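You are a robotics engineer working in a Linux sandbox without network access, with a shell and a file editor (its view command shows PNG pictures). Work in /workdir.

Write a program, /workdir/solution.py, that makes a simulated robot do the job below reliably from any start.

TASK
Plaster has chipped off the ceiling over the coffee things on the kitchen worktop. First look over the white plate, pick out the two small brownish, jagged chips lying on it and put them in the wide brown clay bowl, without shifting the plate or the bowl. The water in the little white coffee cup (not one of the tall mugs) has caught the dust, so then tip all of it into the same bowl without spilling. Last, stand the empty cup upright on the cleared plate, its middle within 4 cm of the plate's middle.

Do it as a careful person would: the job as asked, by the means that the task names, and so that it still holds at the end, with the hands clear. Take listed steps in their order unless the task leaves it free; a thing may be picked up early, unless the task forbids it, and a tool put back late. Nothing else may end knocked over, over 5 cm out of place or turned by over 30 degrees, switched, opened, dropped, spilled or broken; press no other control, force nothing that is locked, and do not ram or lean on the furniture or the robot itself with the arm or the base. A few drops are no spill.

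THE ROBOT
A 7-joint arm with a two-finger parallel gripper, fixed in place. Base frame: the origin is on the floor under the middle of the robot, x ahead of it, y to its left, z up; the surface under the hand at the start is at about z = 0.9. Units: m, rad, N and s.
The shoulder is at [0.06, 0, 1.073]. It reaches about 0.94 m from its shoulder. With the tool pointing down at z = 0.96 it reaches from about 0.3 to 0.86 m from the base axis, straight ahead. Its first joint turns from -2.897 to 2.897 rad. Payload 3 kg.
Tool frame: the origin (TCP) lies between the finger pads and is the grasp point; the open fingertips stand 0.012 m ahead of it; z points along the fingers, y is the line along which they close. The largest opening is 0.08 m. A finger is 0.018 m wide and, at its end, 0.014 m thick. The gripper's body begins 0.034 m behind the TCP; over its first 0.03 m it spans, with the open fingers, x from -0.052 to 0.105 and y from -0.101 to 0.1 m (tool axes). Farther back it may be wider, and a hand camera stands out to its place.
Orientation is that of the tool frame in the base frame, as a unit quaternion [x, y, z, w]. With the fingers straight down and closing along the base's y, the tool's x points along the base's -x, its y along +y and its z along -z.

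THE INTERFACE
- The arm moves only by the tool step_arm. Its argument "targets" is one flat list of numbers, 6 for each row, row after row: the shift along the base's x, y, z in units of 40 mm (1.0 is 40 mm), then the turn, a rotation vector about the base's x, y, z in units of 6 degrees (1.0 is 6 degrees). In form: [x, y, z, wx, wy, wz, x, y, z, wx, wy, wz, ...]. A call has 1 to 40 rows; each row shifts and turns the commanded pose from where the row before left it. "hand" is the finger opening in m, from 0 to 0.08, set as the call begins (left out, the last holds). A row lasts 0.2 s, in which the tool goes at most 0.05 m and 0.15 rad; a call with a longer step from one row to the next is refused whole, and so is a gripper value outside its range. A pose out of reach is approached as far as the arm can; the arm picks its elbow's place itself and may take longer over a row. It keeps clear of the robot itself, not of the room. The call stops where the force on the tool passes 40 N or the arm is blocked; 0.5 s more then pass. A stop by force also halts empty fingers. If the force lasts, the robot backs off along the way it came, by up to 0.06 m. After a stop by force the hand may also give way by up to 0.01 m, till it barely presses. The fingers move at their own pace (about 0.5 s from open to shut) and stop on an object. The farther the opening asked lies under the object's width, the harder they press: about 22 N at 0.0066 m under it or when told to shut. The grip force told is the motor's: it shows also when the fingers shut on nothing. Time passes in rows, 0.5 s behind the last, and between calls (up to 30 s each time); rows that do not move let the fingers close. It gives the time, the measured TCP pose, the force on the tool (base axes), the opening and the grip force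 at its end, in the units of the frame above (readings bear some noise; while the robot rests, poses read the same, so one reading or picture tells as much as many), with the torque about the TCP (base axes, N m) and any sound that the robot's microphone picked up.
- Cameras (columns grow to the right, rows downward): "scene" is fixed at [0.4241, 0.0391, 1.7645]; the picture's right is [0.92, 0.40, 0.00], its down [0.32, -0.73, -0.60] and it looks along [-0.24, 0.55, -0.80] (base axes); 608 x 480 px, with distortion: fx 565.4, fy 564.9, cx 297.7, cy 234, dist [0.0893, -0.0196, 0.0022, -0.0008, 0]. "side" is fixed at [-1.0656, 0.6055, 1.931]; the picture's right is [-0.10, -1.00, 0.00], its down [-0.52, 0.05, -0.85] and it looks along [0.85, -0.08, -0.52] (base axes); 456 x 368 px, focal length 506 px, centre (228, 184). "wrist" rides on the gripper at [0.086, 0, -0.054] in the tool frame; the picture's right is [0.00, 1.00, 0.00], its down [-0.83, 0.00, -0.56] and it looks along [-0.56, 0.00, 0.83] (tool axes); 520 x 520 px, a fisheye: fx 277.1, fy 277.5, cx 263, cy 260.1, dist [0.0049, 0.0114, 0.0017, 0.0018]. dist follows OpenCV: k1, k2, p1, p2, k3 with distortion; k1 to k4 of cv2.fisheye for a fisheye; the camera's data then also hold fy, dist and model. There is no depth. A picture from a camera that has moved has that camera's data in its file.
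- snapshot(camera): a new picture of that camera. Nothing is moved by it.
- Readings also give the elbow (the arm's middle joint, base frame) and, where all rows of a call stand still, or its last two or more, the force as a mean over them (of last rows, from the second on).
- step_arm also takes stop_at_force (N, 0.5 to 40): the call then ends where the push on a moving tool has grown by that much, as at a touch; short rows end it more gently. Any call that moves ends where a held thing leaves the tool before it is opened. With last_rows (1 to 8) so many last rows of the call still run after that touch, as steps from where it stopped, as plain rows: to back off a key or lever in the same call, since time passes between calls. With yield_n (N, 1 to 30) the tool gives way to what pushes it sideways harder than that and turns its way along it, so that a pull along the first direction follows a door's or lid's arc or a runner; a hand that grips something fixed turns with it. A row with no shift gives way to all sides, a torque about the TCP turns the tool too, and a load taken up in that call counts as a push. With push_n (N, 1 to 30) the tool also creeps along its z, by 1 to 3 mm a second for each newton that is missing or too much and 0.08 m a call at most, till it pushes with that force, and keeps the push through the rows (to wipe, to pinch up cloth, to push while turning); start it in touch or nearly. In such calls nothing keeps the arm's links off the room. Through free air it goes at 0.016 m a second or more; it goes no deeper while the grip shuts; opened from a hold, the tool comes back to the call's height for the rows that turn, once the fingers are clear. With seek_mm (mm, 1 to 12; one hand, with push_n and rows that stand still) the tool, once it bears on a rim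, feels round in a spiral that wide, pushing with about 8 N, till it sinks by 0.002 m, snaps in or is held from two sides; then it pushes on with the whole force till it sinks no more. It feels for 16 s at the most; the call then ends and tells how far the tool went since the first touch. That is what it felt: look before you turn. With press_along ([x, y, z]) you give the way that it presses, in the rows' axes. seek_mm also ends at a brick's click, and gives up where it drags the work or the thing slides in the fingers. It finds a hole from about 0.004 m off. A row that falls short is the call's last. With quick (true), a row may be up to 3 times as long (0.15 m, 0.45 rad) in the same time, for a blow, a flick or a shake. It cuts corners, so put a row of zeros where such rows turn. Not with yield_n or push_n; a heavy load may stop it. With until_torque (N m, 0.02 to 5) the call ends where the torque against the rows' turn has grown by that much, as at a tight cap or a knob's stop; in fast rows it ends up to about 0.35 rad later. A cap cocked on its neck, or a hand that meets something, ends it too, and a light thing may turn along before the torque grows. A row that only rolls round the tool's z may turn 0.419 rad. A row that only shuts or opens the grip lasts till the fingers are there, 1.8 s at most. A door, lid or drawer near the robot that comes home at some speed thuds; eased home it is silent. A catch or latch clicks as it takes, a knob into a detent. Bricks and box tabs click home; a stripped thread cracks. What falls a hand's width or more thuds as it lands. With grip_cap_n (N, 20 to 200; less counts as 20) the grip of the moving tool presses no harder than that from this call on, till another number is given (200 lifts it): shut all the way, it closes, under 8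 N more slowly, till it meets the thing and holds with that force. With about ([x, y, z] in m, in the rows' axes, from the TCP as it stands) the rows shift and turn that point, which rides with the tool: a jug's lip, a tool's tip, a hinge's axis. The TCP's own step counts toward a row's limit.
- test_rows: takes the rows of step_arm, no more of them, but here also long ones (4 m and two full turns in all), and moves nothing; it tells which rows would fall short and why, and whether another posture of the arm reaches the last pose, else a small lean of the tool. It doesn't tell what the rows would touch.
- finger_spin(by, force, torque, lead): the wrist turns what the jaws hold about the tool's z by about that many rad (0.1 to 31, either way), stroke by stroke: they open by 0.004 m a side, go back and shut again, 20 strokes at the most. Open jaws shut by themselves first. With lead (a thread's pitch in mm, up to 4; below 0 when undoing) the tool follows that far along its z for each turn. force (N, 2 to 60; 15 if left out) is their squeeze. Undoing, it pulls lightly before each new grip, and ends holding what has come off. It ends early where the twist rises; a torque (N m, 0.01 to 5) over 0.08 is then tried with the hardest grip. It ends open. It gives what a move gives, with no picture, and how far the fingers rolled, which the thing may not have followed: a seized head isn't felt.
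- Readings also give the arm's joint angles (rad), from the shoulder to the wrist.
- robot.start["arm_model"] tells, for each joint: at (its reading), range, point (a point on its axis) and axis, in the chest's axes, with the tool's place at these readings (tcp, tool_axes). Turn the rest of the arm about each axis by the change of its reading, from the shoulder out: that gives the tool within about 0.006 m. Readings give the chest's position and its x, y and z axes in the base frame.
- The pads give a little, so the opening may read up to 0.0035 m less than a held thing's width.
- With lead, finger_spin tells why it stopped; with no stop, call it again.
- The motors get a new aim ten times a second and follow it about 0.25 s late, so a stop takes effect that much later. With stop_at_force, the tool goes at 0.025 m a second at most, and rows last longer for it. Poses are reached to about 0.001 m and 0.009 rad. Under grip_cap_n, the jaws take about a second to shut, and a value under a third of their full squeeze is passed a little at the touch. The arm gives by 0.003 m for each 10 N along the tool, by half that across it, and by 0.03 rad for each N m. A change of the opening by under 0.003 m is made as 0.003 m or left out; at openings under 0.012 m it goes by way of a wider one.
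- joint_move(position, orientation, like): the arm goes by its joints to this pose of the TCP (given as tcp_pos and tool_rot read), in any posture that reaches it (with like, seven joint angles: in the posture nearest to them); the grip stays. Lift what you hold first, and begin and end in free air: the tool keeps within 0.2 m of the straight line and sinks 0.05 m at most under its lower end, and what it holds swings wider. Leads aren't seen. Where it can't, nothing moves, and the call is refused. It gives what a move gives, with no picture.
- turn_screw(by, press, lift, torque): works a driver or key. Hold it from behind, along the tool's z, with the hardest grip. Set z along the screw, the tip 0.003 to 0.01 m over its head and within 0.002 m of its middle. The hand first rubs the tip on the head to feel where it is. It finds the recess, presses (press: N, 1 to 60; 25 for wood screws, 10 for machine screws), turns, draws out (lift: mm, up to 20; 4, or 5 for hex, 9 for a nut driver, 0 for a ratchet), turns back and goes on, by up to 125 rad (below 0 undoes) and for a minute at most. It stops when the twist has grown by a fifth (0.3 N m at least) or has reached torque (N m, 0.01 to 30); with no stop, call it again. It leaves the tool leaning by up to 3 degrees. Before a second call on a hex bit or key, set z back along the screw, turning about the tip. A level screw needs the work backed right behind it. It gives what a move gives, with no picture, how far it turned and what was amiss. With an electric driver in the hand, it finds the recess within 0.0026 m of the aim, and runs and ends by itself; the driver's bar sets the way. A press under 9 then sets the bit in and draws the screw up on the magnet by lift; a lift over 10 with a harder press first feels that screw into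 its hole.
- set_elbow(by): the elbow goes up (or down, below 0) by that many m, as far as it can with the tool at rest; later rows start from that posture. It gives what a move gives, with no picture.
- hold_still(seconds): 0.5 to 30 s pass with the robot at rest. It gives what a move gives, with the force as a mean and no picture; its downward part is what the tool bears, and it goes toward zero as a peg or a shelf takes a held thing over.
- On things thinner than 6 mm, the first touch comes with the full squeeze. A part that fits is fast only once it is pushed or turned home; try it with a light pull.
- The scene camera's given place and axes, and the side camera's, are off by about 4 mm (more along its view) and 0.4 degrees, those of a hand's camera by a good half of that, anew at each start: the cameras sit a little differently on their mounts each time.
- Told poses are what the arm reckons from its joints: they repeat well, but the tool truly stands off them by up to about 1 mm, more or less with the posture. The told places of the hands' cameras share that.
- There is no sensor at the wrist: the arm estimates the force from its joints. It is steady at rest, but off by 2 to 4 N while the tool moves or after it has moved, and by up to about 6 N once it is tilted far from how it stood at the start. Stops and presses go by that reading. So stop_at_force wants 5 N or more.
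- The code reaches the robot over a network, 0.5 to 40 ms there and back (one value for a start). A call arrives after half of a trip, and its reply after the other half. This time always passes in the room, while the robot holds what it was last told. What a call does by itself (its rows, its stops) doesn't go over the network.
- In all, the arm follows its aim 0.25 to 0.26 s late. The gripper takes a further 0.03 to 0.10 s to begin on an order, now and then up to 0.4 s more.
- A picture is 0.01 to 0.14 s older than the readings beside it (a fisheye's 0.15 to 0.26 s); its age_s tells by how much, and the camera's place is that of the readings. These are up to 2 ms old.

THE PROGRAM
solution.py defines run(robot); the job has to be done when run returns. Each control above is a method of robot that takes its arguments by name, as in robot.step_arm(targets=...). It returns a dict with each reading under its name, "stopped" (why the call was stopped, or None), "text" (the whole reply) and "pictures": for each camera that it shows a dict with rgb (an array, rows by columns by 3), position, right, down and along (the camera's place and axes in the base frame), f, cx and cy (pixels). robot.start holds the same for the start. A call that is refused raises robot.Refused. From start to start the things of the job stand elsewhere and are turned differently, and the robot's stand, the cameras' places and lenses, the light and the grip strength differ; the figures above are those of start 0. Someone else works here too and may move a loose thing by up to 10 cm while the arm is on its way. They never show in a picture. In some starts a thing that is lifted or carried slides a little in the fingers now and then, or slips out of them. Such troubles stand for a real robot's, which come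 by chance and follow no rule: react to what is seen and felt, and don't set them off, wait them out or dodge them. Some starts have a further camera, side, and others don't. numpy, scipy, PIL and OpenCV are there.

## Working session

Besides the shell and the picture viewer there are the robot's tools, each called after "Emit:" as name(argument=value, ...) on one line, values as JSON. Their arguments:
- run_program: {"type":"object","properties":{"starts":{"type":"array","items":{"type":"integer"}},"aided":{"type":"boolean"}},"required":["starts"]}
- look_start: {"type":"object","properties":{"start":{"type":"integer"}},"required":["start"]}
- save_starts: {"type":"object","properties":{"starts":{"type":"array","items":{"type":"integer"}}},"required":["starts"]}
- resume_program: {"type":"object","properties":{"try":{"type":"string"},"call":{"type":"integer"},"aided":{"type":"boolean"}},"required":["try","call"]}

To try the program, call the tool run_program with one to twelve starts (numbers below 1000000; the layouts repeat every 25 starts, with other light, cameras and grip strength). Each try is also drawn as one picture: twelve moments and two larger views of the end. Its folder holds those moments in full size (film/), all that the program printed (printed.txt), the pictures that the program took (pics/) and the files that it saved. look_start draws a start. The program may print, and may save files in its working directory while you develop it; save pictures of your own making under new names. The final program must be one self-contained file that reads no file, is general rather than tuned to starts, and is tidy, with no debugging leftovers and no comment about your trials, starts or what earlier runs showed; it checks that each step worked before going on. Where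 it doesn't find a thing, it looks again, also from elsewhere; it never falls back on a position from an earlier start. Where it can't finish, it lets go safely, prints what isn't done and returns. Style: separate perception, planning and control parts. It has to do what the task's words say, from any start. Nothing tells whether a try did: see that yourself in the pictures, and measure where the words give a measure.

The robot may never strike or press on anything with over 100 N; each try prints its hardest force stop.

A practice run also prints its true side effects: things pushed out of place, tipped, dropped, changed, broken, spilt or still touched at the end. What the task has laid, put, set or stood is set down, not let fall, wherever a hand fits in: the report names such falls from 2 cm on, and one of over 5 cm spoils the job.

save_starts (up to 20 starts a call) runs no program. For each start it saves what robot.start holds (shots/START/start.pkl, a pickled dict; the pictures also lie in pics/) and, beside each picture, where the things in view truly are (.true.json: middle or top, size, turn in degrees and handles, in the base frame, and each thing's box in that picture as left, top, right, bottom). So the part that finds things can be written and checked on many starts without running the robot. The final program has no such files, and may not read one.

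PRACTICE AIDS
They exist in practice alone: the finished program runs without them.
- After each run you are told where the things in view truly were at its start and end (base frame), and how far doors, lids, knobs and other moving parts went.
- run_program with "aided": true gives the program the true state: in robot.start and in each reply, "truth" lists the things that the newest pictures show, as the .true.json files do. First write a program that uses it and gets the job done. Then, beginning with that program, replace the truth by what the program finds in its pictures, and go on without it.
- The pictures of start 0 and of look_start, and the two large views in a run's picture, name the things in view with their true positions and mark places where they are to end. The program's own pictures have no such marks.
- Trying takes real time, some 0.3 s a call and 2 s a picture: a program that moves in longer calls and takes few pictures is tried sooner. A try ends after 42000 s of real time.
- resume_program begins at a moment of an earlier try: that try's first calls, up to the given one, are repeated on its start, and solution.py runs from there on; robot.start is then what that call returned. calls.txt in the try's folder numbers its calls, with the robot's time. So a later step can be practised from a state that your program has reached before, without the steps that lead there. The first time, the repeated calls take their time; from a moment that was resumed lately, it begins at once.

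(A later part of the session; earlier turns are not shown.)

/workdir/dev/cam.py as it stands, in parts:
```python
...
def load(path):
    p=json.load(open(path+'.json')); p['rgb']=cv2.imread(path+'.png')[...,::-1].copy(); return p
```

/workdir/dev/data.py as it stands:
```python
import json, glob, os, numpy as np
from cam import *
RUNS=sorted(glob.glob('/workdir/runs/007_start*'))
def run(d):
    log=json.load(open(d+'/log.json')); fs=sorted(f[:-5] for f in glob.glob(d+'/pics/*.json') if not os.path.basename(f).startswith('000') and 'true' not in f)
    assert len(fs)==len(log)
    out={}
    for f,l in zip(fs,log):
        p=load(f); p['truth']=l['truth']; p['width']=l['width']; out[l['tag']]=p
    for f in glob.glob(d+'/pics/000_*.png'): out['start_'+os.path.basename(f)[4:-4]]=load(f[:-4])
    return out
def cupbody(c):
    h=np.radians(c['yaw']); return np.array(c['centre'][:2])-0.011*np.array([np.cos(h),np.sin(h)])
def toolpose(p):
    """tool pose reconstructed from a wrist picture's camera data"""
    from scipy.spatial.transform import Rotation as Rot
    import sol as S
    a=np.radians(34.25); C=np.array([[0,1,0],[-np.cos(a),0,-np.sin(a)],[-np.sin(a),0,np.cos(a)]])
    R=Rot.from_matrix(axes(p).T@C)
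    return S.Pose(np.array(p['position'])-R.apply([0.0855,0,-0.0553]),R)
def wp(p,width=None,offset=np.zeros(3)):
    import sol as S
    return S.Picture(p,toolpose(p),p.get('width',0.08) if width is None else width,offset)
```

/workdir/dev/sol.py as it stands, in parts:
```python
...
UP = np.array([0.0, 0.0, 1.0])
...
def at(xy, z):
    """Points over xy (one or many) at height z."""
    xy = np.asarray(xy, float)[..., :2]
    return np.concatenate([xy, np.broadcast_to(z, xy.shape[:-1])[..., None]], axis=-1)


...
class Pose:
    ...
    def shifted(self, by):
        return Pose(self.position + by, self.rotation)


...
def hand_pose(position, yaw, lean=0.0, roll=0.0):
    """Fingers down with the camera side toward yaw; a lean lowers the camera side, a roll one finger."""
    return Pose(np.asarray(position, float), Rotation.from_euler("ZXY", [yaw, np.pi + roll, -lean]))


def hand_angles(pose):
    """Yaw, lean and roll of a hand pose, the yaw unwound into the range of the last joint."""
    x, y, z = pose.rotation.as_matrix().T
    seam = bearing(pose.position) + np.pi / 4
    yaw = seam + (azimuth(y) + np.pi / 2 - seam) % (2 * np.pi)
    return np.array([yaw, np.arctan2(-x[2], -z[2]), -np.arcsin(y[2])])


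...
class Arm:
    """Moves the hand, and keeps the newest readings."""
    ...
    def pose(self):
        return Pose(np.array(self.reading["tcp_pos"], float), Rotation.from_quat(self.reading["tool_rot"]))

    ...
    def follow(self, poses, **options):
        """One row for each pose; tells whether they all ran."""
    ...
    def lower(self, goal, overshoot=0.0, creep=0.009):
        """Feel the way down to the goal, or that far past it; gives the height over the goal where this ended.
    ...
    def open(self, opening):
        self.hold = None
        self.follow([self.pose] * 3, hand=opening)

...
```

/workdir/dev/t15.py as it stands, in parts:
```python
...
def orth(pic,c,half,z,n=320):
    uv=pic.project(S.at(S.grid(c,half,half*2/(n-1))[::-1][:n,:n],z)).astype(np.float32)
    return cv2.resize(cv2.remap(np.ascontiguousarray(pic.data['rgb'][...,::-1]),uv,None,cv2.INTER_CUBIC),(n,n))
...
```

Emit:
run_program(starts=[700,701,702,703,704,705,706,707,708,709,710,711])

```text
start 700: the program ran to its end; ended at 193 s after 112 calls; force stops 0; side effects: none; picture: runs/070_start700/film.png
truly, at the start (base frame, m): plaster flake middle [0.179, 0.511, 0.91], turned 0.0 degrees; clay bowl middle [0.481, 0.532, 0.931], turned 97.0 degrees; plaster flake middle [0.24, 0.55, 0.91], turned 1.0 degrees; coffee cup middle [0.254, 0.681, 0.926], turned 84.0 degrees; side plate middle [0.21, 0.53, 0.908], turned 0.0 degrees
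truly, at the end (base frame, m): plaster flake middle [0.474, 0.535, 0.908], turned -3.0 degrees; clay bowl middle [0.481, 0.532, 0.931], turned 97.0 degrees; plaster flake middle [0.496, 0.511, 0.908], turned 30.0 degrees; coffee cup middle [0.205, 0.522, 0.934], turned -122.0 degrees; side plate middle [0.21, 0.53, 0.908], turned 0.0 degrees
truly, parts that move: oven timer dial turns from 0 (shut) to 270 (open) degrees: -0 at the start, -0 to -0 on the way, -0 at the end

start 701: the program ran to its end; ended at 177 s after 110 calls; force stops 0; side effects: none; picture: runs/070_start701/film.png
truly, at the start (base frame, m): plaster flake middle [0.129, 0.561, 0.91], turned 0.0 degrees; clay bowl middle [0.423, 0.573, 0.931], turned 13.0 degrees; plaster flake middle [0.19, 0.6, 0.91], turned 1.0 degrees; coffee cup middle [-0.014, 0.519, 0.926], turned 162.0 degrees; side plate middle [0.16, 0.58, 0.908], turned 0.0 degrees
truly, at the end (base frame, m): clay bowl middle [0.423, 0.573, 0.931], turned 13.0 degrees; coffee cup middle [0.153, 0.587, 0.934], turned 145.0 degrees; side plate middle [0.16, 0.58, 0.908], turned 0.0 degrees
truly, parts that move: oven timer dial turns from 0 (shut) to 270 (open) degrees: -0 at the start, -0 to -0 on the way, -0 at the end

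start 702: the program ran to its end; ended at 186 s after 105 calls; force stops 0; side effects: none; picture: runs/070_start702/film.png
truly, at the start (base frame, m): plaster flake middle [0.229, 0.511, 0.91], turned 0.0 degrees; clay bowl middle [0.553, 0.55, 0.931], turned 110.0 degrees; plaster flake middle [0.29, 0.55, 0.91], turned 1.0 degrees; coffee cup middle [0.166, 0.719, 0.926], turned -33.0 degrees; side plate middle [0.26, 0.53, 0.908], turned 0.0 degrees
truly, at the end (base frame, m): clay bowl middle [0.553, 0.55, 0.931], turned 110.0 degrees; coffee cup middle [0.254, 0.526, 0.934], turned -141.0 degrees; side plate middle [0.26, 0.531, 0.908], turned 0.0 degrees; cleaning cloth middle [-0.09, 0.579, 0.905], its own corners [[-0.134, 0.525, 0.903], [-0.129, 0.523, 0.905], [-0.127, 0.524, 0.906], [-0.132, 0.527, 0.909]], 27% lying open
truly, parts that move: oven timer dial turns from 0 (shut) to 270 (open) degrees: -0 at the start, -0 to -0 on the way, -0 at the end

start 703: the program ran to its end; ended at 246 s after 132 calls; force stops 0; side effects: flake broken; picture: runs/070_start703/film.png
truly, at the start (base frame, m): plaster flake middle [0.229, 0.511, 0.91], turned 0.0 degrees; clay bowl middle [0.541, 0.539, 0.931], turned -7.0 degrees; plaster flake middle [0.29, 0.55, 0.91], turned 1.0 degrees; coffee cup middle [0.073, 0.694, 0.926], turned -49.0 degrees; side plate middle [0.26, 0.53, 0.908], turned 0.0 degrees; cleaning cloth middle [-0.09, 0.579, 0.905], its own corners [[-0.134, 0.525, 0.903], [-0.129, 0.523, 0.905], [-0.127, 0.524, 0.906], [-0.132, 0.527, 0.909]], 27% lying open
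truly, at the end (base frame, m): plaster flake middle [0.534, 0.543, 0.908], turned -7.0 degrees; clay bowl middle [0.541, 0.539, 0.931], turned -7.0 degrees; plaster flake middle [13.951, 7.997, -59.999], turned 35.0 degrees; coffee cup middle [0.251, 0.533, 0.934], turned 177.0 degrees; side plate middle [0.26, 0.532, 0.908], turned 0.0 degrees; cleaning cloth middle [-0.09, 0.579, 0.905], its own corners [[-0.134, 0.525, 0.903], [-0.129, 0.523, 0.905], [-0.127, 0.524, 0.906], [-0.132, 0.527, 0.909]], 27% lying open
truly, parts that move: programme dial turns from 0 (shut) to 300 (open) degrees: 0 at the start, 0 to 0 on the way, 0 at the end; spin speed dial turns from 0 (shut) to 120 (open) degrees: 60 at the start, 60 to 60 on the way, 60 at the end; oven timer dial turns from 0 (shut) to 270 (open) degrees: -0 at the start, -0 to -0 on the way, -0 at the end; half load button slides from 0 (shut) to 4 (open) mm: -0 at the start, -0 to -0 on the way, -0 at the end; washer start button slides from 0 (shut) to 4 (open) mm: -0 at the start, -0 to -0 on the way, -0 at the end; washer power button slides from 0 (shut) to 4 (open) mm: -0 at the start, -0 to -0 on the way, -0 at the end

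start 704: the program ran to its end; ended at 181 s after 120 calls; force stops 0; side effects: none; picture: runs/070_start704/film.png
truly, at the start (base frame, m): plaster flake middle [0.229, 0.461, 0.91], turned 0.0 degrees; clay bowl middle [0.486, 0.443, 0.931], turned -83.0 degrees; plaster flake middle [0.29, 0.5, 0.91], turned 1.0 degrees; coffee cup middle [0.077, 0.473, 0.926], turned 135.0 degrees; side plate middle [0.26, 0.48, 0.908], turned 0.0 degrees
truly, at the end (base frame, m): clay bowl middle [0.486, 0.443, 0.931], turned -83.0 degrees; plaster flake middle [0.501, 0.468, 0.908], turned 53.0 degrees; coffee cup middle [0.255, 0.491, 0.934], turned 131.0 degrees; side plate middle [0.26, 0.482, 0.908], turned 0.0 degrees; cleaning cloth middle [-0.09, 0.529, 0.905], its own corners [[-0.134, 0.475, 0.903], [-0.129, 0.473, 0.905], [-0.127, 0.474, 0.906], [-0.132, 0.477, 0.909]], 27% lying open
truly, parts that move: programme dial turns from 0 (shut) to 300 (open) degrees: 0 at the start, 0 to 0 on the way, 0 at the end; spin speed dial turns from 0 (shut) to 120 (open) degrees: 60 at the start, 60 to 60 on the way, 60 at the end; oven timer dial turns from 0 (shut) to 270 (open) degrees: -0 at the start, -0 to -0 on the way, -0 at the end; soap drawer slides from 0 (shut) to 160 (open) mm: 0 at the start, 0 to 0 on the way, 0 at the end

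start 705: the program ran to its end; ended at 227 s after 108 calls; force stops 0; side effects: none; picture: runs/070_start705/film.png
truly, at the start (base frame, m): plaster flake middle [0.229, 0.511, 0.91], turned 0.0 degrees; clay bowl middle [0.554, 0.584, 0.931], turned -11.0 degrees; plaster flake middle [0.29, 0.55, 0.91], turned 1.0 degrees; coffee cup middle [0.181, 0.69, 0.926], turned 34.0 degrees; side plate middle [0.26, 0.53, 0.908], turned 0.0 degrees
truly, at the end (base frame, m): plaster flake middle [0.542, 0.574, 0.908], turned -11.0 degrees; clay bowl middle [0.554, 0.584, 0.931], turned -11.0 degrees; plaster flake middle [0.577, 0.576, 0.908], turned -24.0 degrees; coffee cup middle [0.251, 0.529, 0.934], turned -169.0 degrees; side plate middle [0.261, 0.531, 0.908], turned 0.0 degrees
truly, parts that move: programme dial turns from 0 (shut) to 300 (open) degrees: 0 at the start, 0 to 0 on the way, 0 at the end; spin speed dial turns from 0 (shut) to 120 (open) degrees: 60 at the start, 60 to 60 on the way, 60 at the end; oven timer dial turns from 0 (shut) to 270 (open) degrees: -0 at the start, -0 to -0 on the way, -0 at the end; half load button slides from 0 (shut) to 4 (open) mm: -0 at the start, -0 to -0 on the way, -0 at the end; washer start button slides from 0 (shut) to 4 (open) mm: -0 at the start, -0 to -0 on the way, -0 at the end; washer power button slides from 0 (shut) to 4 (open) mm: -0 at the start, -0 to -0 on the way, -0 at the end

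start 706: the program ran to its end; ended at 201 s after 107 calls; force stops 0; side effects: none; picture: runs/070_start706/film.png
truly, at the start (base frame, m): plaster flake middle [0.129, 0.561, 0.91], turned 0.0 degrees; clay bowl middle [0.438, 0.618, 0.931], turned -99.0 degrees; plaster flake middle [0.19, 0.6, 0.91], turned 1.0 degrees; coffee cup middle [-0.013, 0.516, 0.926], turned 125.0 degrees; side plate middle [0.16, 0.58, 0.908], turned 0.0 degrees
truly, at the end (base frame, m): clay bowl middle [0.438, 0.618, 0.931], turned -99.0 degrees; coffee cup middle [0.155, 0.572, 0.934], turned -117.0 degrees; side plate middle [0.16, 0.581, 0.908], turned 0.0 degrees
truly, parts that move: oven timer dial turns from 0 (shut) to 270 (open) degrees: -0 at the start, -0 to -0 on the way, -0 at the end; programme dial turns from 0 (shut) to 300 (open) degrees: 0 at the start, 0 to 0 on the way, 0 at the end

start 707: the program ran to its end; ended at 189 s after 115 calls; force stops 0; side effects: none; picture: runs/070_start707/film.png
truly, at the start (base frame, m): plaster flake middle [0.179, 0.511, 0.91], turned 0.0 degrees; clay bowl middle [0.429, 0.469, 0.931], turned 81.0 degrees; plaster flake middle [0.24, 0.55, 0.91], turned 1.0 degrees; coffee cup middle [0.042, 0.416, 0.926], turned 18.0 degrees; side plate middle [0.21, 0.53, 0.908], turned 0.0 degrees
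truly, at the end (base frame, m): clay bowl middle [0.429, 0.469, 0.931], turned 81.0 degrees; plaster flake middle [0.439, 0.497, 0.908], turned 53.0 degrees; coffee cup middle [0.203, 0.532, 0.934], turned -167.0 degrees; side plate middle [0.21, 0.533, 0.908], turned 0.0 degrees
truly, parts that move: front left hob knob turns from 0 (shut) to 150 (open) degrees: 0 at the start, 0 to 0 on the way, 0 at the end; back left hob knob turns from 0 (shut) to 150 (open) degrees: 0 at the start, 0 to 0 on the way, 0 at the end; oven mode dial turns from 0 (shut) to 180 (open) degrees: -0 at the start, -0 to -0 on the way, -0 at the end; oven timer dial turns from 0 (shut) to 270 (open) degrees: -0 at the start, -0 to -0 on the way, -0 at the end

start 708: the program ran to its end; ended at 201 s after 109 calls; force stops 1, the hardest at 40 N; side effects: none; picture: runs/070_start708/film.png
truly, at the start (base frame, m): plaster flake middle [0.229, 0.561, 0.91], turned 0.0 degrees; clay bowl middle [0.545, 0.536, 0.931], turned -106.0 degrees; plaster flake middle [0.29, 0.6, 0.91], turned 1.0 degrees; coffee cup middle [0.177, 0.76, 0.926], turned 108.0 degrees; side plate middle [0.26, 0.58, 0.908], turned 0.0 degrees; cleaning cloth middle [-0.09, 0.629, 0.905], its own corners [[-0.134, 0.575, 0.903], [-0.129, 0.573, 0.905], [-0.127, 0.574, 0.906], [-0.132, 0.577, 0.909]], 27% lying open
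truly, at the end (base frame, m): plaster flake middle [0.539, 0.537, 0.908], turned -8.0 degrees; clay bowl middle [0.545, 0.536, 0.931], turned -106.0 degrees; plaster flake middle [0.572, 0.546, 0.908], turned 37.0 degrees; coffee cup middle [0.255, 0.574, 0.934], turned -127.0 degrees; side plate middle [0.262, 0.581, 0.908], turned 0.0 degrees
truly, parts that move: programme dial turns from 0 (shut) to 300 (open) degrees: 0 at the start, 0 to 0 on the way, 0 at the end; spin speed dial turns from 0 (shut) to 120 (open) degrees: 60 at the start, 60 to 60 on the way, 60 at the end; oven timer dial turns from 0 (shut) to 270 (open) degrees: -0 at the start, -0 to -0 on the way, -0 at the end; half load button slides from 0 (shut) to 4 (open) mm: -0 at the start, -0 to -0 on the way, -0 at the end; washer start button slides from 0 (shut) to 4 (open) mm: -0 at the start, -0 to -0 on the way, -0 at the end; washer power button slides from 0 (shut) to 4 (open) mm: -0 at the start, -0 to -0 on the way, -0 at the end

start 709: the program ran to its end; ended at 187 s after 113 calls; force stops 0; side effects: none; picture: runs/070_start709/film.png
truly, at the start (base frame, m): plaster flake middle [0.179, 0.561, 0.91], turned 0.0 degrees; clay bowl middle [0.447, 0.519, 0.931], turned -96.0 degrees; plaster flake middle [0.24, 0.6, 0.91], turned 1.0 degrees; coffee cup middle [0.178, 0.744, 0.926], turned -109.0 degrees; side plate middle [0.21, 0.58, 0.908], turned 0.0 degrees
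truly, at the end (base frame, m): plaster flake middle [0.442, 0.523, 0.908], turned -4.0 degrees; clay bowl middle [0.447, 0.519, 0.931], turned -96.0 degrees; plaster flake middle [0.463, 0.507, 0.908], turned 41.0 degrees; coffee cup middle [0.201, 0.58, 0.934], turned -174.0 degrees; side plate middle [0.21, 0.581, 0.908], turned 0.0 degrees
truly, parts that move: programme dial turns from 0 (shut) to 300 (open) degrees: 0 at the start, 0 to 0 on the way, 0 at the end; spin speed dial turns from 0 (shut) to 120 (open) degrees: 60 at the start, 60 to 60 on the way, 60 at the end; oven timer dial turns from 0 (shut) to 270 (open) degrees: -0 at the start, -0 to -0 on the way, -0 at the end

start 710: the program ran to its end; ended at 180 s after 108 calls; force stops 0; side effects: none; picture: runs/070_start710/film.png
truly, at the start (base frame, m): plaster flake middle [0.229, 0.511, 0.91], turned 0.0 degrees; clay bowl middle [0.526, 0.535, 0.931], turned -148.0 degrees; plaster flake middle [0.29, 0.55, 0.91], turned 1.0 degrees; coffee cup middle [0.067, 0.649, 0.926], turned -120.0 degrees; side plate middle [0.26, 0.53, 0.908], turned 0.0 degrees
truly, at the end (base frame, m): clay bowl middle [0.526, 0.535, 0.931], turned -148.0 degrees; coffee cup middle [0.253, 0.529, 0.934], turned -170.0 degrees; side plate middle [0.26, 0.53, 0.908], turned 0.0 degrees; cleaning cloth middle [-0.09, 0.579, 0.905], its own corners [[-0.134, 0.525, 0.903], [-0.129, 0.523, 0.905], [-0.127, 0.524, 0.906], [-0.132, 0.527, 0.909]], 27% lying open
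truly, parts that move: oven timer dial turns from 0 (shut) to 270 (open) degrees: -0 at the start, -0 to -0 on the way, -0 at the end

start 711: the program ran to its end; ended at 177 s after 107 calls; force stops 0; side effects: none; picture: runs/070_start711/film.png
truly, at the start (base frame, m): plaster flake middle [0.229, 0.561, 0.91], turned 0.0 degrees; clay bowl middle [0.488, 0.574, 0.931], turned -92.0 degrees; plaster flake middle [0.29, 0.6, 0.91], turned 1.0 degrees; coffee cup middle [0.07, 0.478, 0.926], turned -107.0 degrees; side plate middle [0.26, 0.58, 0.908], turned 0.0 degrees
truly, at the end (base frame, m): clay bowl middle [0.488, 0.574, 0.931], turned -92.0 degrees; coffee cup middle [0.253, 0.579, 0.934], turned -171.0 degrees; side plate middle [0.26, 0.581, 0.908], turned 0.0 degrees
truly, parts that move: programme dial turns from 0 (shut) to 300 (open) degrees: 0 at the start, 0 to 0 on the way, 0 at the end; spin speed dial turns from 0 (shut) to 120 (open) degrees: 60 at the start, 60 to 60 on the way, 60 at the end; oven timer dial turns from 0 (shut) to 270 (open) degrees: -0 at the start, -0 to -0 on the way, -0 at the end; soap drawer slides from 0 (shut) to 160 (open) mm: 0 at the start, 0 to 0 on the way, 0 at the end
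```

```bash
cd /workdir; cat runs/070_start*/printed.txt; for s in 703 705 708; do echo $s; sed -n 28,75p runs/070_start$s/calls.txt | awk '{printf "%s:%s%s ",$1,$2,substr($4,1,2)}'; echo; done; ls runs/070_start703/film runs/070_start703/pics | tr '\n' ' '; python -c "
from PIL import Image; print(Image.open('runs/070_start703/film.png').size)"
```

```text
703
28:46.6st 29:48.2st 30:48.2sn 31:52.6st 32:54.5st 33:56.5st 34:59.6st 35:59.6sn 36:65.8st 37:67.2st 38:69.5st 39:70.6st 40:70.7sn 41:73.5st 42:73.5sn 43:74.7st 44:76.3st 45:76.3sn 46:80.7st 47:83.5st 48:85.4st 49:88.2st 50:88.2sn 51:94.4st 52:95.9st 53:98.3st 54:99.4st 55:99.4sn 56:102.2st 57:102.3sn 58:105.3st 59:105.3sn 60:110.2st 61:110.2sn 62:115.1st 63:115.2sn 64:123.0st 65:123.1sn 66:128.0st 67:128.0sn 68:132.9st 69:132.9sn 70:135.6st 71:135.7sn 72:140.8st 73:145.8st 74:145.8sn 75:150.7st 
705
28:54.9st 29:54.9sn 30:59.3st 31:61.2st 32:63.1st 33:66.3st 34:66.3sn 35:72.5st 36:73.8st 37:76.2st 38:77.3st 39:77.4sn 40:80.6st 41:80.6sn 42:82.8st 43:84.3st 44:84.3sn 45:87.3st 46:91.9st 47:95.0st 48:97.6st 49:100.3st 50:100.4sn 51:103.6st 52:103.6sn 53:107.9st 54:109.4st 55:109.5sn 56:114.0st 57:116.8st 58:118.7st 59:121.7st 60:121.8sn 61:127.9st 62:129.3st 63:131.6st 64:133.0st 65:133.0sn 66:136.2st 67:136.3sn 68:138.7st 69:138.7sn 70:142.8st 71:144.1st 72:144.1sn 73:148.3st 74:150.7st 75:153.0st 
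708
28:47.8st 29:47.9sn 30:52.5st 31:54.5st 32:56.4st 33:59.6st 34:59.6sn 35:65.8st 36:67.1st 37:69.5st 38:70.6st 39:70.7sn 40:73.7st 41:73.7sn 42:75.1st 43:76.7st 44:76.7sn 45:80.6st 46:81.7st 47:83.8st 48:86.8st 49:86.8sn 50:93.0st 51:94.3st 52:96.7st 53:97.8st 54:97.8sn 55:100.8st 56:100.9sn 57:103.1st 58:103.1sn 59:109.3st 60:114.9st 61:116.2st 62:116.2sn 63:120.4st 64:123.0st 65:125.3st 66:133.5st 67:141.1st 68:141.1sn 69:141.2te 70:141.2te 71:141.2te 72:141.2te 73:141.3te 74:141.3te 75:141.3te 
runs/070_start703/film: 00_0s.png 01_11s.png 02_24s.png 03_38s.png 04_60s.png 05_81s.png 06_99s.png 07_123s.png 08_151s.png 09_171s.png 10_210s.png 11_246s.png  runs/070_start703/pics: 000_scene.json 000_scene.png 000_side.json 000_side.png 000_wrist.json 000_wrist.png 002_scene.json 002_scene.png 004_wrist.json 004_wrist.png 006_wrist.json 006_wrist.png 008_wrist.json 008_wrist.png 011_wrist.json 011_wrist.png 013_wrist.json 013_wrist.png 014_scene.json 014_scene.png 015_scene.json 015_scene.png 016_scene.json 016_scene.png 017_side.json 017_side.png 020_wrist.json 020_wrist.png 023_wrist.json 023_wrist.png 029_wrist.json 029_wrist.png 032_wrist.json 032_wrist.png 035_wrist.json 035_wrist.png 042_wrist.json 042_wrist.png 048_wrist.json 048_wrist.png 051_wrist.json 051_wrist.png 054_wrist.json 054_wrist.png 061_wrist.json 061_wrist.png 068_wrist.json 068_wrist.png 070_wrist.json 070_wrist.png 073_wrist.json 073_wrist.png 075_wrist.json 075_wrist.png 078_wrist.json 078_wrist.png 081_wrist.json 081_wrist.png 083_wrist.json 083_wrist.png 086_wrist.json 086_wrist.png 088_wrist.json 088_wrist.png 092_wrist.json 092_wrist.png 095_wrist.json 095_wrist.png 097_wrist.json 097_wrist.png 099_wrist.json 099_wrist.png 102_wrist.json 102_wrist.png 104_wrist.json 104_wrist.png 107_wrist.json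 107_wrist.png 115_wrist.json 115_wrist.png 147_wrist.json 147_wrist.png 150_wrist.json 150_wrist.png 156_wrist.json 156_wrist.png (1280, 1000)
```

View /workdir/runs/070_start703/film.png

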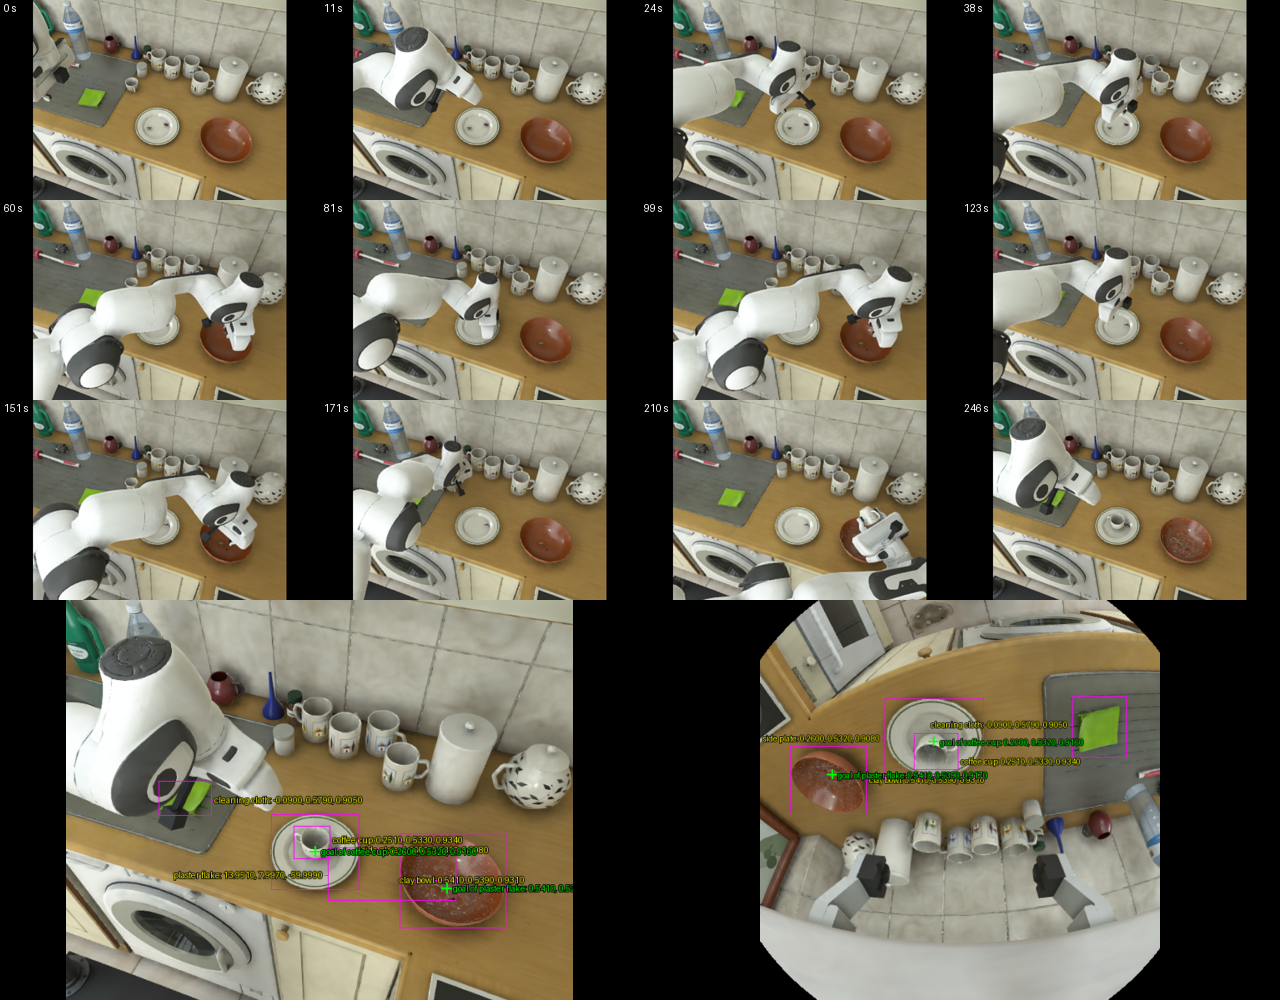

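```bash
cd /workdir/dev; sed -n 40,50p ../runs/070_start703/calls.txt >/dev/null; cat > t26.py <<'E'
from t15 import *
d='../runs/070_start703'
ims=[]
for n,c,z in (('051',(0.29,0.55),.9115),('054',(0.29,0.55),.9115),('070',(0.29,0.55),.9115),('068',(0.545,0.54),.9095)):
    p=wp(load(d+'/pics/%s_wrist'%n),0.024,np.zeros(3)); print(n,p.tool.position,np.degrees(S.hand_angles(p.tool)))
    ims.append(orth(p,np.array(c),0.035,z,300))
im=cv2.imread(d+'/pics/061_wrist.png')[280:430,188:338]; ims.append(cv2.resize(im,(300,300),interpolation=cv2.INTER_CUBIC))
cv2.imwrite('../v/a.png',np.hstack(ims))
E
python t26.py
```

```text
051 [0.28854046 0.54208804 1.03053937] [ 2.04501442e+02  9.32840459e-02 -1.05607861e-01]
054 [0.29124315 0.54857715 0.95969776] [201.87836673  -0.33768716   0.2891667 ]
070 [0.2880685  0.54375413 1.03065709] [ 2.04426176e+02  1.05026312e-01 -1.78332978e-01]
068 [0.55392342 0.54360804 1.02942818] [ 2.03620567e+02 -3.16785258e-01 -8.19776157e-02]
```

View /workdir/v/a.png

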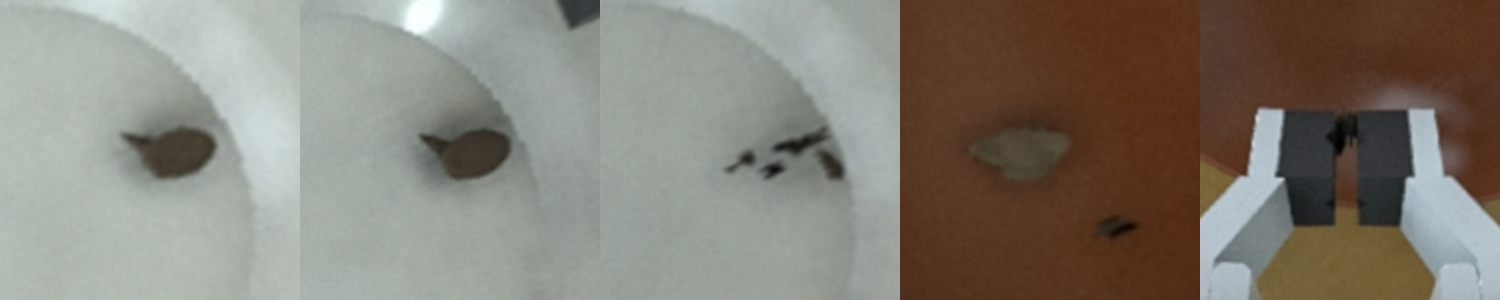

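```bash
cd /workdir; cat dev/p18.py; cat runs/063_start613/printed.txt runs/063_start603/printed.txt runs/063_start612/printed.txt | cut -c1-200; cat dev/p17.py; cat runs/062_start603/printed.txt | cut -c1-220
```

```text
def series(robot, conds):
    job = Job(robot); arm = job.arm; job.survey(); arm.try_jaws(20); job.look_at(PLATE, 0.03); plate = job.layout.place['plate']
    home = plate + [0.0335, 0.019]
    for shift, turn, lean in conds:
        arm.move(hand_pose(at(arm.pose.position, max(arm.pose.position[2], 0.945)), hand_angles(arm.pose)[0]), hand=0.03)
        arm.move(hand_pose(at(home - 0.02 * heading(np.pi + 0.3), 0.97), np.pi + 0.3))
        chips = sorted(find_chips(arm.picture(), job.plain, home, 0.035, WELL_FLOOR), key=lambda c: apart(c.centre, home))
        if not chips: print('gone'); return
        chip = chips[0]
        yaws = np.radians(np.arange(125, 275, 3)); yaw = yaws[np.argmin([np.ptp(chip.outline @ heading(y + np.pi / 2)) for y in yaws])] + np.radians(turn)
        across = heading(yaw + np.pi / 2); spread = (chip.outline - chip.centre) @ across
        grasp = hand_pose(at(chip.centre + across * (spread.max() + spread.min()) / 2 + shift * 0.001 * heading(yaw), 0.908), yaw, np.radians(lean))
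        grasp = grasp.shifted(-grasp.rotation.apply([0, 0, FINGERTIP]) + 0.009 * abs(np.sin(np.radians(lean))) * UP)
        arm.move(grasp.shifted(0.014 * UP), hand=0.022)
        h = arm.lower(grasp, overshoot=0.004); out = [round(np.degrees(yaw)), f't{h*1e3:.1f}']
        z = arm.pose.position[2]
        t0 = arm.reading['time']
        if arm.quick_jaws:
            for opening in np.linspace(arm.opening, FINE_OPENING, max(int((arm.opening - FINE_OPENING) / FINE_STEP), 1) + 1)[1:]:
                if arm.reading["gripper_force"] < 4:
                    arm.follow([arm.pose] * 2, hand=float(opening))
        t0 = arm.reading['time']
        arm.follow([arm.pose.shifted(z * UP) for z in (0, 0.006, 0.013, 0.02, 0.02)], hand=0.0, grip_cap_n=20)
        out += ['|%.1fs u%.1f w%.1f g%.0f%s' % (arm.reading['time'] - t0, (arm.pose.position[2] - z) * 1e3, arm.opening * 1e3, arm.reading['gripper_force'], '!' if 'passed' in (arm.reading['stopped'] or '') else 'L' if arm.reading['stopped'] else '')]
        ok = arm.opening > 0.001
        if ok: arm.hold = Hold(arm.pose, arm.opening, 0.001)
        if ok:
            try:
                arm.move(grasp.shifted(0.02 * UP), gently=True)
                back = hand_pose(at(plate + [0.016, 0.009] + shift * 0.001 * heading(np.radians(198)), 0.92 + h), np.radians(198 + turn))
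                arm.move(back.shifted(0.02 * UP)); arm.follow([arm.pose] * 10); out += ['| w%.1f' % (arm.opening * 1e3)]
                home = plate + [0.016, 0.009]
                edge = arm.opening < 0.009; side = back.rotation.apply([0, 1, 0])
                if edge: back = back.shifted(-0.004 * side)
                arm.follow([back.shifted(z * UP) for z in np.arange(0.019, 0.0005, -0.001)], stop_at_force=6)
                arm.hold = None
                if edge: arm.follow([arm.pose.shifted(side * 0.003 * k + 0.002 * UP) for k in (1, 2, 3, 4)], hand=0.02)
            except Slipped:
                out += ['slipped']
        else:
            arm.follow([arm.pose.shifted(0.012 * UP)] * 2)
        arm.open(0.03); print(*out)

def run(robot):
    series(robot, [(0, 0, 0)] * 10)
182 t1.0 |2.4s u20.2 w4.2 g18 | w3.9
236 t0.3 |2.5s u19.6 w4.4 g18 | w4.4
239 t0.2 |2.4s u19.7 w4.4 g18 | w4.4
236 t0.7 |2.5s u20.4 w4.4 g18 | w4.4
239 t0.2 |2.4s u20.2 w4.4 g18 | w4.4
245 t0.3 |2.2s u19.7 w4.9 g18 | w4.9
236 t0.1 |2.8s u19.8 w4.4 g18 | w4.4
230 t0.2 |1.4s u16.2 w3.9 g25L | w4.2
230 t0.3 |2.5s u19.8 w4.4 g18 | w4.4
233 t0.3 |2.4s u19.9 w4.2 g18 | w4.2
200 t0.1 |2.6s u19.6 w4.6 g22 | w4.6
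239 t-0.5 |1.9s u19.9 w13.6 g21 | w13.2
215 t-0.5 |1.6s u14.7 w4.4 g20L | w4.4
236 t-0.5 |1.6s u14.7 w4.0 g30L | w4.2
227 t-0.4 |1.4s u11.4 w4.2 g35L | w4.4
239 t-0.7 |1.4s u14.8 w4.0 g15L | w3.7
227 t-0.4 |1.9s u19.9 w13.4 g19 | w13.4
215 t-0.4 |1.4s u14.5 w4.2 g25L | w4.2
239 t-0.2 |2.4s u19.7 w4.2 g22 | w4.2
236 t-0.3 |2.6s u19.8 w4.6 g21 | w4.6
194 t1.0 |2.8s u20.0 w4.0 g20 | w4.0
227 t0.4 |1.4s u14.7 w3.6 g38L | w4.0
236 t0.2 |1.5s u15.4 w3.3 g15L | w3.0
230 t0.2 |2.1s u20.3 w4.3 g17 | w4.3
227 t0.4 |1.4s u14.9 w3.3 g38L | w3.6
230 t0.2 |1.4s u14.7 w3.6 g14L | w3.6
236 t0.3 |1.5s u14.3 w4.0 g38L | w4.3
236 t0.4 |2.2s u19.8 w4.0 g19 | w4.0
224 t0.5 |2.1s u20.0 w13.5 g18 | w12.9
191 t0.4 |2.0s u20.0 w13.5 g18 | w13.5

def series(robot, conds):
    job = Job(robot); arm = job.arm; job.survey(); job.look_at(PLATE, 0.03); plate = job.layout.place['plate']
    home = plate + [0.0335, 0.019]
    for shift, turn, lean in conds:
        arm.move(hand_pose(at(arm.pose.position, max(arm.pose.position[2], 0.945)), hand_angles(arm.pose)[0]), hand=0.03)
        arm.move(hand_pose(at(home - 0.02 * heading(np.pi + 0.3), 0.97), np.pi + 0.3))
        chips = sorted(find_chips(arm.picture(), job.plain, home, 0.035, WELL_FLOOR), key=lambda c: apart(c.centre, home))
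        if not chips: print('gone'); return
        chip = chips[0]
        yaws = np.radians(np.arange(125, 275, 3)); yaw = yaws[np.argmin([np.ptp(chip.outline @ heading(y + np.pi / 2)) for y in yaws])] + np.radians(turn)
        across = heading(yaw + np.pi / 2); spread = (chip.outline - chip.centre) @ across
        grasp = hand_pose(at(chip.centre + across * (spread.max() + spread.min()) / 2 + shift * 0.001 * heading(yaw), 0.908), yaw, np.radians(lean))
        grasp = grasp.shifted(-grasp.rotation.apply([0, 0, FINGERTIP]) + 0.009 * abs(np.sin(np.radians(lean))) * UP)
        arm.move(grasp.shifted(0.014 * UP), hand=0.022)
        h = arm.lower(grasp, overshoot=0.004); out = [round(np.degrees(yaw)), f't{h*1e3:.1f}']
        z = arm.pose.position[2]
        t0 = arm.reading['time']
        for k in range(4):
            arm.follow([arm.pose], **(dict(hand=0.0, grip_cap_n=20) if k == 0 else {}))
            out += ['|%.1fs u%.1f w%.1f g%.0f%s' % (arm.reading['time'] - t0, (arm.pose.position[2] - z) * 1e3, arm.opening * 1e3, arm.reading['gripper_force'], '!' if 'passed' in (arm.reading['stopped'] or '') else '')]
            if arm.opening < 0.008: break
        ok = arm.opening > 0.001
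        if ok: arm.hold = Hold(arm.pose, arm.opening, 0.001)
        if ok:
            try:
                arm.move(grasp.shifted(0.02 * UP), gently=True)
                back = hand_pose(at(plate + [0.016, 0.009] + shift * 0.001 * heading(np.radians(198)), 0.92 + h), np.radians(198 + turn))
                arm.move(back.shifted(0.02 * UP)); arm.follow([arm.pose] * 10); out += ['| w%.1f' % (arm.opening * 1e3)]
                home = plate + [0.016, 0.009]
                edge = arm.opening < 0.009; side = back.rotation.apply([0, 1, 0])
                if edge: back = back.shifted(-0.004 * side)
                arm.follow([back.shifted(z * UP) for z in np.arange(0.019, 0.0005, -0.001)], stop_at_force=6)
                arm.hold = None
                if edge: arm.follow([arm.pose.shifted(side * 0.003 * k + 0.002 * UP) for k in (1, 2, 3, 4)], hand=0.02)
            except Slipped:
                out += ['slipped']
        else:
            arm.follow([arm.pose.shifted(0.012 * UP)] * 2)
        arm.open(0.03); print(*out)

def run(robot):
    series(robot, [(0, 0, 0)] * 7)
194 t0.3 |1.1s u3.1 w10.3 g17 |1.8s u0.6 w4.6 g34 | w4.6
242 t-0.5 |1.6s u0.3 w4.8 g21 | w4.8
221 t-0.5 |1.1s u2.5 w11.0 g15 |1.8s u1.5 w4.0 g31 | w4.6
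236 t-0.4 |1.6s u0.0 w4.4 g26 | w4.4
233 t-0.5 |1.4s u0.0 w4.6 g18 | w4.6
269 t-0.3 |1.1s u3.3 w10.6 g18 |2.0s u-0.2 w3.5 g35 | w3.5
233 t-0.5 |1.1s u0.1 w13.2 g20 |1.8s u0.0 w13.2 g21 |2.5s u0.1 w13.2 g20 |3.3s u0.1 w13.2 g21 | w13.2
```

```bash
cd /workdir
cat > dev/p21.py <<'E'

import os
METHOD = 'A'
def run(robot):
    arm = Arm(robot); rng = np.random.default_rng(int.from_bytes(os.urandom(4), 'little'))
    d = rng.uniform(-0.0006, 0.0006, 2)
    grasp = hand_pose(at(arm.pose.position[:2] + d, 0.92), hand_angles(arm.pose)[0])
    h = arm.lower(grasp, overshoot=0.004); out = [METHOD, np.round(d * 1e3, 1), f't{h*1e3:.1f}']
    base = arm.pose; t0 = arm.reading['time']
    def note():
        s = arm.reading['stopped'] or ''
        out.append('|%.2fs u%.1f w%.1f g%.0f%s' % (arm.reading['time'] - t0, (arm.pose.position[2] - base.position[2]) * 1e3, arm.opening * 1e3, arm.reading['gripper_force'], '!' if 'passed' in s else 'L' if s else ''))
    if METHOD == 'A':
        arm.follow([base.shifted(z * UP) for z in (0, 0.006, 0.013, 0.02, 0.02)], hand=0.0, grip_cap_n=20); note()
    if METHOD == 'B':
        arm.follow([base.shifted(0.0002 * UP)], hand=0.0, grip_cap_n=20); note()
        arm.follow([base.shifted(z * UP) for z in (0.008, 0.016, 0.02)]); note()
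    arm.follow([base.shifted(0.02 * UP)] * 8); note()
    print(*out)
E
cat dev/sol.py dev/p21.py > solution.py
```

```text
(no output)
```

Emit:
resume_program(try="070_start703", call=45, aided=true)

```text
start 703: the program ran to its end; ended at 85 s after 3 calls; force stops 0; side effects: flake is still touched; picture: runs/071_start703/film.png
truly, at the start (base frame, m): plaster flake middle [0.229, 0.511, 0.91], turned 0.0 degrees; clay bowl middle [0.541, 0.539, 0.931], turned -7.0 degrees; plaster flake middle [0.29, 0.55, 0.91], turned 1.0 degrees; coffee cup middle [0.073, 0.694, 0.926], turned -49.0 degrees; side plate middle [0.26, 0.53, 0.908], turned 0.0 degrees; cleaning cloth middle [-0.09, 0.579, 0.905], its own corners [[-0.134, 0.525, 0.903], [-0.129, 0.523, 0.905], [-0.127, 0.524, 0.906], [-0.132, 0.527, 0.909]], 27% lying open
truly, at the end (base frame, m): plaster flake middle [0.534, 0.543, 0.908], turned -7.0 degrees; clay bowl middle [0.541, 0.539, 0.931], turned -7.0 degrees; plaster flake middle [0.292, 0.551, 0.928], turned 38.0 degrees; coffee cup middle [0.073, 0.694, 0.926], turned -49.0 degrees; side plate middle [0.26, 0.532, 0.908], turned 0.0 degrees; mug middle [0.396, 0.808, 0.947], turned 10.0 degrees; programme dial middle [0.091, 0.412, 0.763], turned to 0.0 degrees (shut 0.0, open 300.0); mug middle [0.225, 0.881, 0.947], turned 80.0 degrees; cream pot middle [0.075, 0.815, 0.933], turned 0.0 degrees; storage crock middle [0.505, 0.83, 0.985], turned 0.0 degrees; mug middle [0.325, 0.899, 0.947], turned -20.0 degrees; spin speed dial middle [-0.01, 0.412, 0.755], turned to 60.0 degrees (shut 0.0, open 120.0); oven timer dial middle [0.506, 0.28, 0.785], turned to -0.0 degrees (shut 0.0, open 270.0);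 crock lid middle [0.505, 0.83, 1.086], turned 0.0 degrees; cleaning cloth middle [-0.09, 0.579, 0.905], its own corners [[-0.134, 0.525, 0.903], [-0.129, 0.523, 0.905], [-0.127, 0.524, 0.906], [-0.132, 0.527, 0.909]], 27% lying open; mug middle [0.119, 0.903, 0.947], turned 170.0 degrees
truly, parts that move: programme dial turns from 0 (shut) to 300 (open) degrees: 0 at the start, 0 to 0 on the way, 0 at the end; spin speed dial turns from 0 (shut) to 120 (open) degrees: 60 at the start, 60 to 60 on the way, 60 at the end; oven timer dial turns from 0 (shut) to 270 (open) degrees: -0 at the start, -0 to -0 on the way, -0 at the end; half load button slides from 0 (shut) to 4 (open) mm: -0 at the start, -0 to -0 on the way, -0 at the end; washer start button slides from 0 (shut) to 4 (open) mm: -0 at the start, -0 to -0 on the way, -0 at the end
A [-0.5 -0.1] t0.4 |2.70s u20.2 w4.3 g21 |4.80s u20.1 w4.3 g22
```

Emit:
resume_program(try="070_start703", call=45, aided=true)

```text
start 703: the program ran to its end; ended at 84 s after 3 calls; force stops 0; side effects: flake is still touched; picture: runs/072_start703/film.png
truly, at the start (base frame, m): plaster flake middle [0.229, 0.511, 0.91], turned 0.0 degrees; clay bowl middle [0.541, 0.539, 0.931], turned -7.0 degrees; plaster flake middle [0.29, 0.55, 0.91], turned 1.0 degrees; coffee cup middle [0.073, 0.694, 0.926], turned -49.0 degrees; side plate middle [0.26, 0.53, 0.908], turned 0.0 degrees; cleaning cloth middle [-0.09, 0.579, 0.905], its own corners [[-0.134, 0.525, 0.903], [-0.129, 0.523, 0.905], [-0.127, 0.524, 0.906], [-0.132, 0.527, 0.909]], 27% lying open
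truly, at the end (base frame, m): plaster flake middle [0.534, 0.543, 0.908], turned -7.0 degrees; clay bowl middle [0.541, 0.539, 0.931], turned -7.0 degrees; plaster flake middle [0.283, 0.546, 0.929], turned 29.0 degrees; coffee cup middle [0.073, 0.694, 0.926], turned -49.0 degrees; side plate middle [0.26, 0.532, 0.908], turned -1.0 degrees; mug middle [0.396, 0.808, 0.947], turned 10.0 degrees; programme dial middle [0.091, 0.412, 0.763], turned to 0.0 degrees (shut 0.0, open 300.0); mug middle [0.225, 0.881, 0.947], turned 80.0 degrees; cream pot middle [0.075, 0.815, 0.933], turned 0.0 degrees; storage crock middle [0.505, 0.83, 0.985], turned 0.0 degrees; mug middle [0.325, 0.899, 0.947], turned -20.0 degrees; crock lid middle [0.505, 0.83, 1.086], turned 0.0 degrees; spin speed dial middle [-0.01, 0.412, 0.755], turned to 60.0 degrees (shut 0.0, open 120.0); cleaning cloth middle [-0.09, 0.579, 0.905], its own corners [[-0.134, 0.525, 0.903], [-0.129, 0.523, 0.905], [-0.127, 0.524, 0.906], [-0.132, 0.527, 0.909]], 27% lying open; mug middle [0.119, 0.903, 0.947], turned 170.0 degrees
truly, parts that move: programme dial turns from 0 (shut) to 300 (open) degrees: 0 at the start, 0 to 0 on the way, 0 at the end; spin speed dial turns from 0 (shut) to 120 (open) degrees: 60 at the start, 60 to 60 on the way, 60 at the end; half load button slides from 0 (shut) to 4 (open) mm: -0 at the start, -0 to -0 on the way, -0 at the end
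A [0.5 0.3] t0.5 |1.80s u12.4 w3.6 g33L |3.90s u20.1 w3.9 g22
```

Emit:
resume_program(try="070_start703", call=45, aided=true)

```text
start 703: the program ran to its end; ended at 84 s after 3 calls; force stops 0; side effects: none; picture: runs/073_start703/film.png
truly, at the start (base frame, m): plaster flake middle [0.229, 0.511, 0.91], turned 0.0 degrees; clay bowl middle [0.541, 0.539, 0.931], turned -7.0 degrees; plaster flake middle [0.29, 0.55, 0.91], turned 1.0 degrees; coffee cup middle [0.073, 0.694, 0.926], turned -49.0 degrees; side plate middle [0.26, 0.53, 0.908], turned 0.0 degrees; cleaning cloth middle [-0.09, 0.579, 0.905], its own corners [[-0.134, 0.525, 0.903], [-0.129, 0.523, 0.905], [-0.127, 0.524, 0.906], [-0.132, 0.527, 0.909]], 27% lying open
truly, at the end (base frame, m): plaster flake middle [0.534, 0.543, 0.908], turned -7.0 degrees; clay bowl middle [0.541, 0.539, 0.931], turned -7.0 degrees; plaster flake middle [0.298, 0.55, 0.91], turned 35.0 degrees; coffee cup middle [0.073, 0.694, 0.926], turned -49.0 degrees; side plate middle [0.259, 0.532, 0.908], turned 0.0 degrees; mug middle [0.396, 0.808, 0.947], turned 10.0 degrees; programme dial middle [0.091, 0.412, 0.763], turned to 0.0 degrees (shut 0.0, open 300.0); mug middle [0.225, 0.881, 0.947], turned 80.0 degrees; cream pot middle [0.075, 0.815, 0.933], turned 0.0 degrees; storage crock middle [0.505, 0.83, 0.985], turned 0.0 degrees; mug middle [0.325, 0.899, 0.947], turned -20.0 degrees; spin speed dial middle [-0.01, 0.412, 0.755], turned to 60.0 degrees (shut 0.0, open 120.0); crock lid middle [0.505, 0.83, 1.086], turned 0.0 degrees; cleaning cloth middle [-0.09, 0.579, 0.905], its own corners [[-0.134, 0.525, 0.903], [-0.129, 0.523, 0.905], [-0.127, 0.524,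 0.906], [-0.132, 0.527, 0.909]], 27% lying open; mug middle [0.119, 0.903, 0.947], turned 170.0 degrees; cinnamon jar middle [0.06, 0.935, 0.944], turned 0.0 degrees
truly, parts that move: programme dial turns from 0 (shut) to 300 (open) degrees: 0 at the start, 0 to 0 on the way, 0 at the end; spin speed dial turns from 0 (shut) to 120 (open) degrees: 60 at the start, 60 to 60 on the way, 60 at the end; half load button slides from 0 (shut) to 4 (open) mm: -0 at the start, -0 to -0 on the way, -0 at the end
A [-0.4 -0.1] t0.4 |1.90s u12.1 w0.0 g6L |4.10s u20.4 w0.0 g6
```

Emit:
resume_program(try="070_start703", call=45, aided=true)

```text
start 703: the program ran to its end; ended at 85 s after 3 calls; force stops 0; side effects: flake broken; bit~0/5 is still touched; picture: runs/074_start703/film.png
truly, at the start (base frame, m): plaster flake middle [0.229, 0.511, 0.91], turned 0.0 degrees; clay bowl middle [0.541, 0.539, 0.931], turned -7.0 degrees; plaster flake middle [0.29, 0.55, 0.91], turned 1.0 degrees; coffee cup middle [0.073, 0.694, 0.926], turned -49.0 degrees; side plate middle [0.26, 0.53, 0.908], turned 0.0 degrees; cleaning cloth middle [-0.09, 0.579, 0.905], its own corners [[-0.134, 0.525, 0.903], [-0.129, 0.523, 0.905], [-0.127, 0.524, 0.906], [-0.132, 0.527, 0.909]], 27% lying open
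truly, at the end (base frame, m): plaster flake middle [0.534, 0.543, 0.908], turned -7.0 degrees; clay bowl middle [0.541, 0.539, 0.931], turned -7.0 degrees; plaster flake middle [13.952, 7.997, -60.0], turned 35.0 degrees; coffee cup middle [0.073, 0.694, 0.926], turned -49.0 degrees; side plate middle [0.259, 0.533, 0.908], turned 0.0 degrees; mug middle [0.396, 0.808, 0.947], turned 10.0 degrees; programme dial middle [0.091, 0.412, 0.763], turned to 0.0 degrees (shut 0.0, open 300.0); mug middle [0.225, 0.881, 0.947], turned 80.0 degrees; cream pot middle [0.075, 0.815, 0.933], turned 0.0 degrees; storage crock middle [0.505, 0.83, 0.985], turned 0.0 degrees; mug middle [0.325, 0.899, 0.947], turned -20.0 degrees; crock lid middle [0.505, 0.83, 1.086], turned 0.0 degrees; spin speed dial middle [-0.01, 0.412, 0.755], turned to 60.0 degrees (shut 0.0, open 120.0); cleaning cloth middle [-0.09, 0.579, 0.905], its own corners [[-0.134, 0.525, 0.903], [-0.129, 0.523, 0.905], [-0.127, 0.524, 0.906], [-0.132, 0.527, 0.909]], 27% lying open; mug middle [0.119, 0.903, 0.947], turned 170.0 degrees
truly, parts that move: programme dial turns from 0 (shut) to 300 (open) degrees: 0 at the start, 0 to 0 on the way, 0 at the end; spin speed dial turns from 0 (shut) to 120 (open) degrees: 60 at the start, 60 to 60 on the way, 60 at the end; half load button slides from 0 (shut) to 4 (open) mm: -0 at the start, -0 to -0 on the way, -0 at the end
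A [ 0.5 -0.1] t0.5 |2.50s u19.6 w5.5 g22 |4.60s u19.7 w5.5 g22
```

```bash
cd /workdir; cp old/solution_final1.py solution.py
```

```text
(no output)
```

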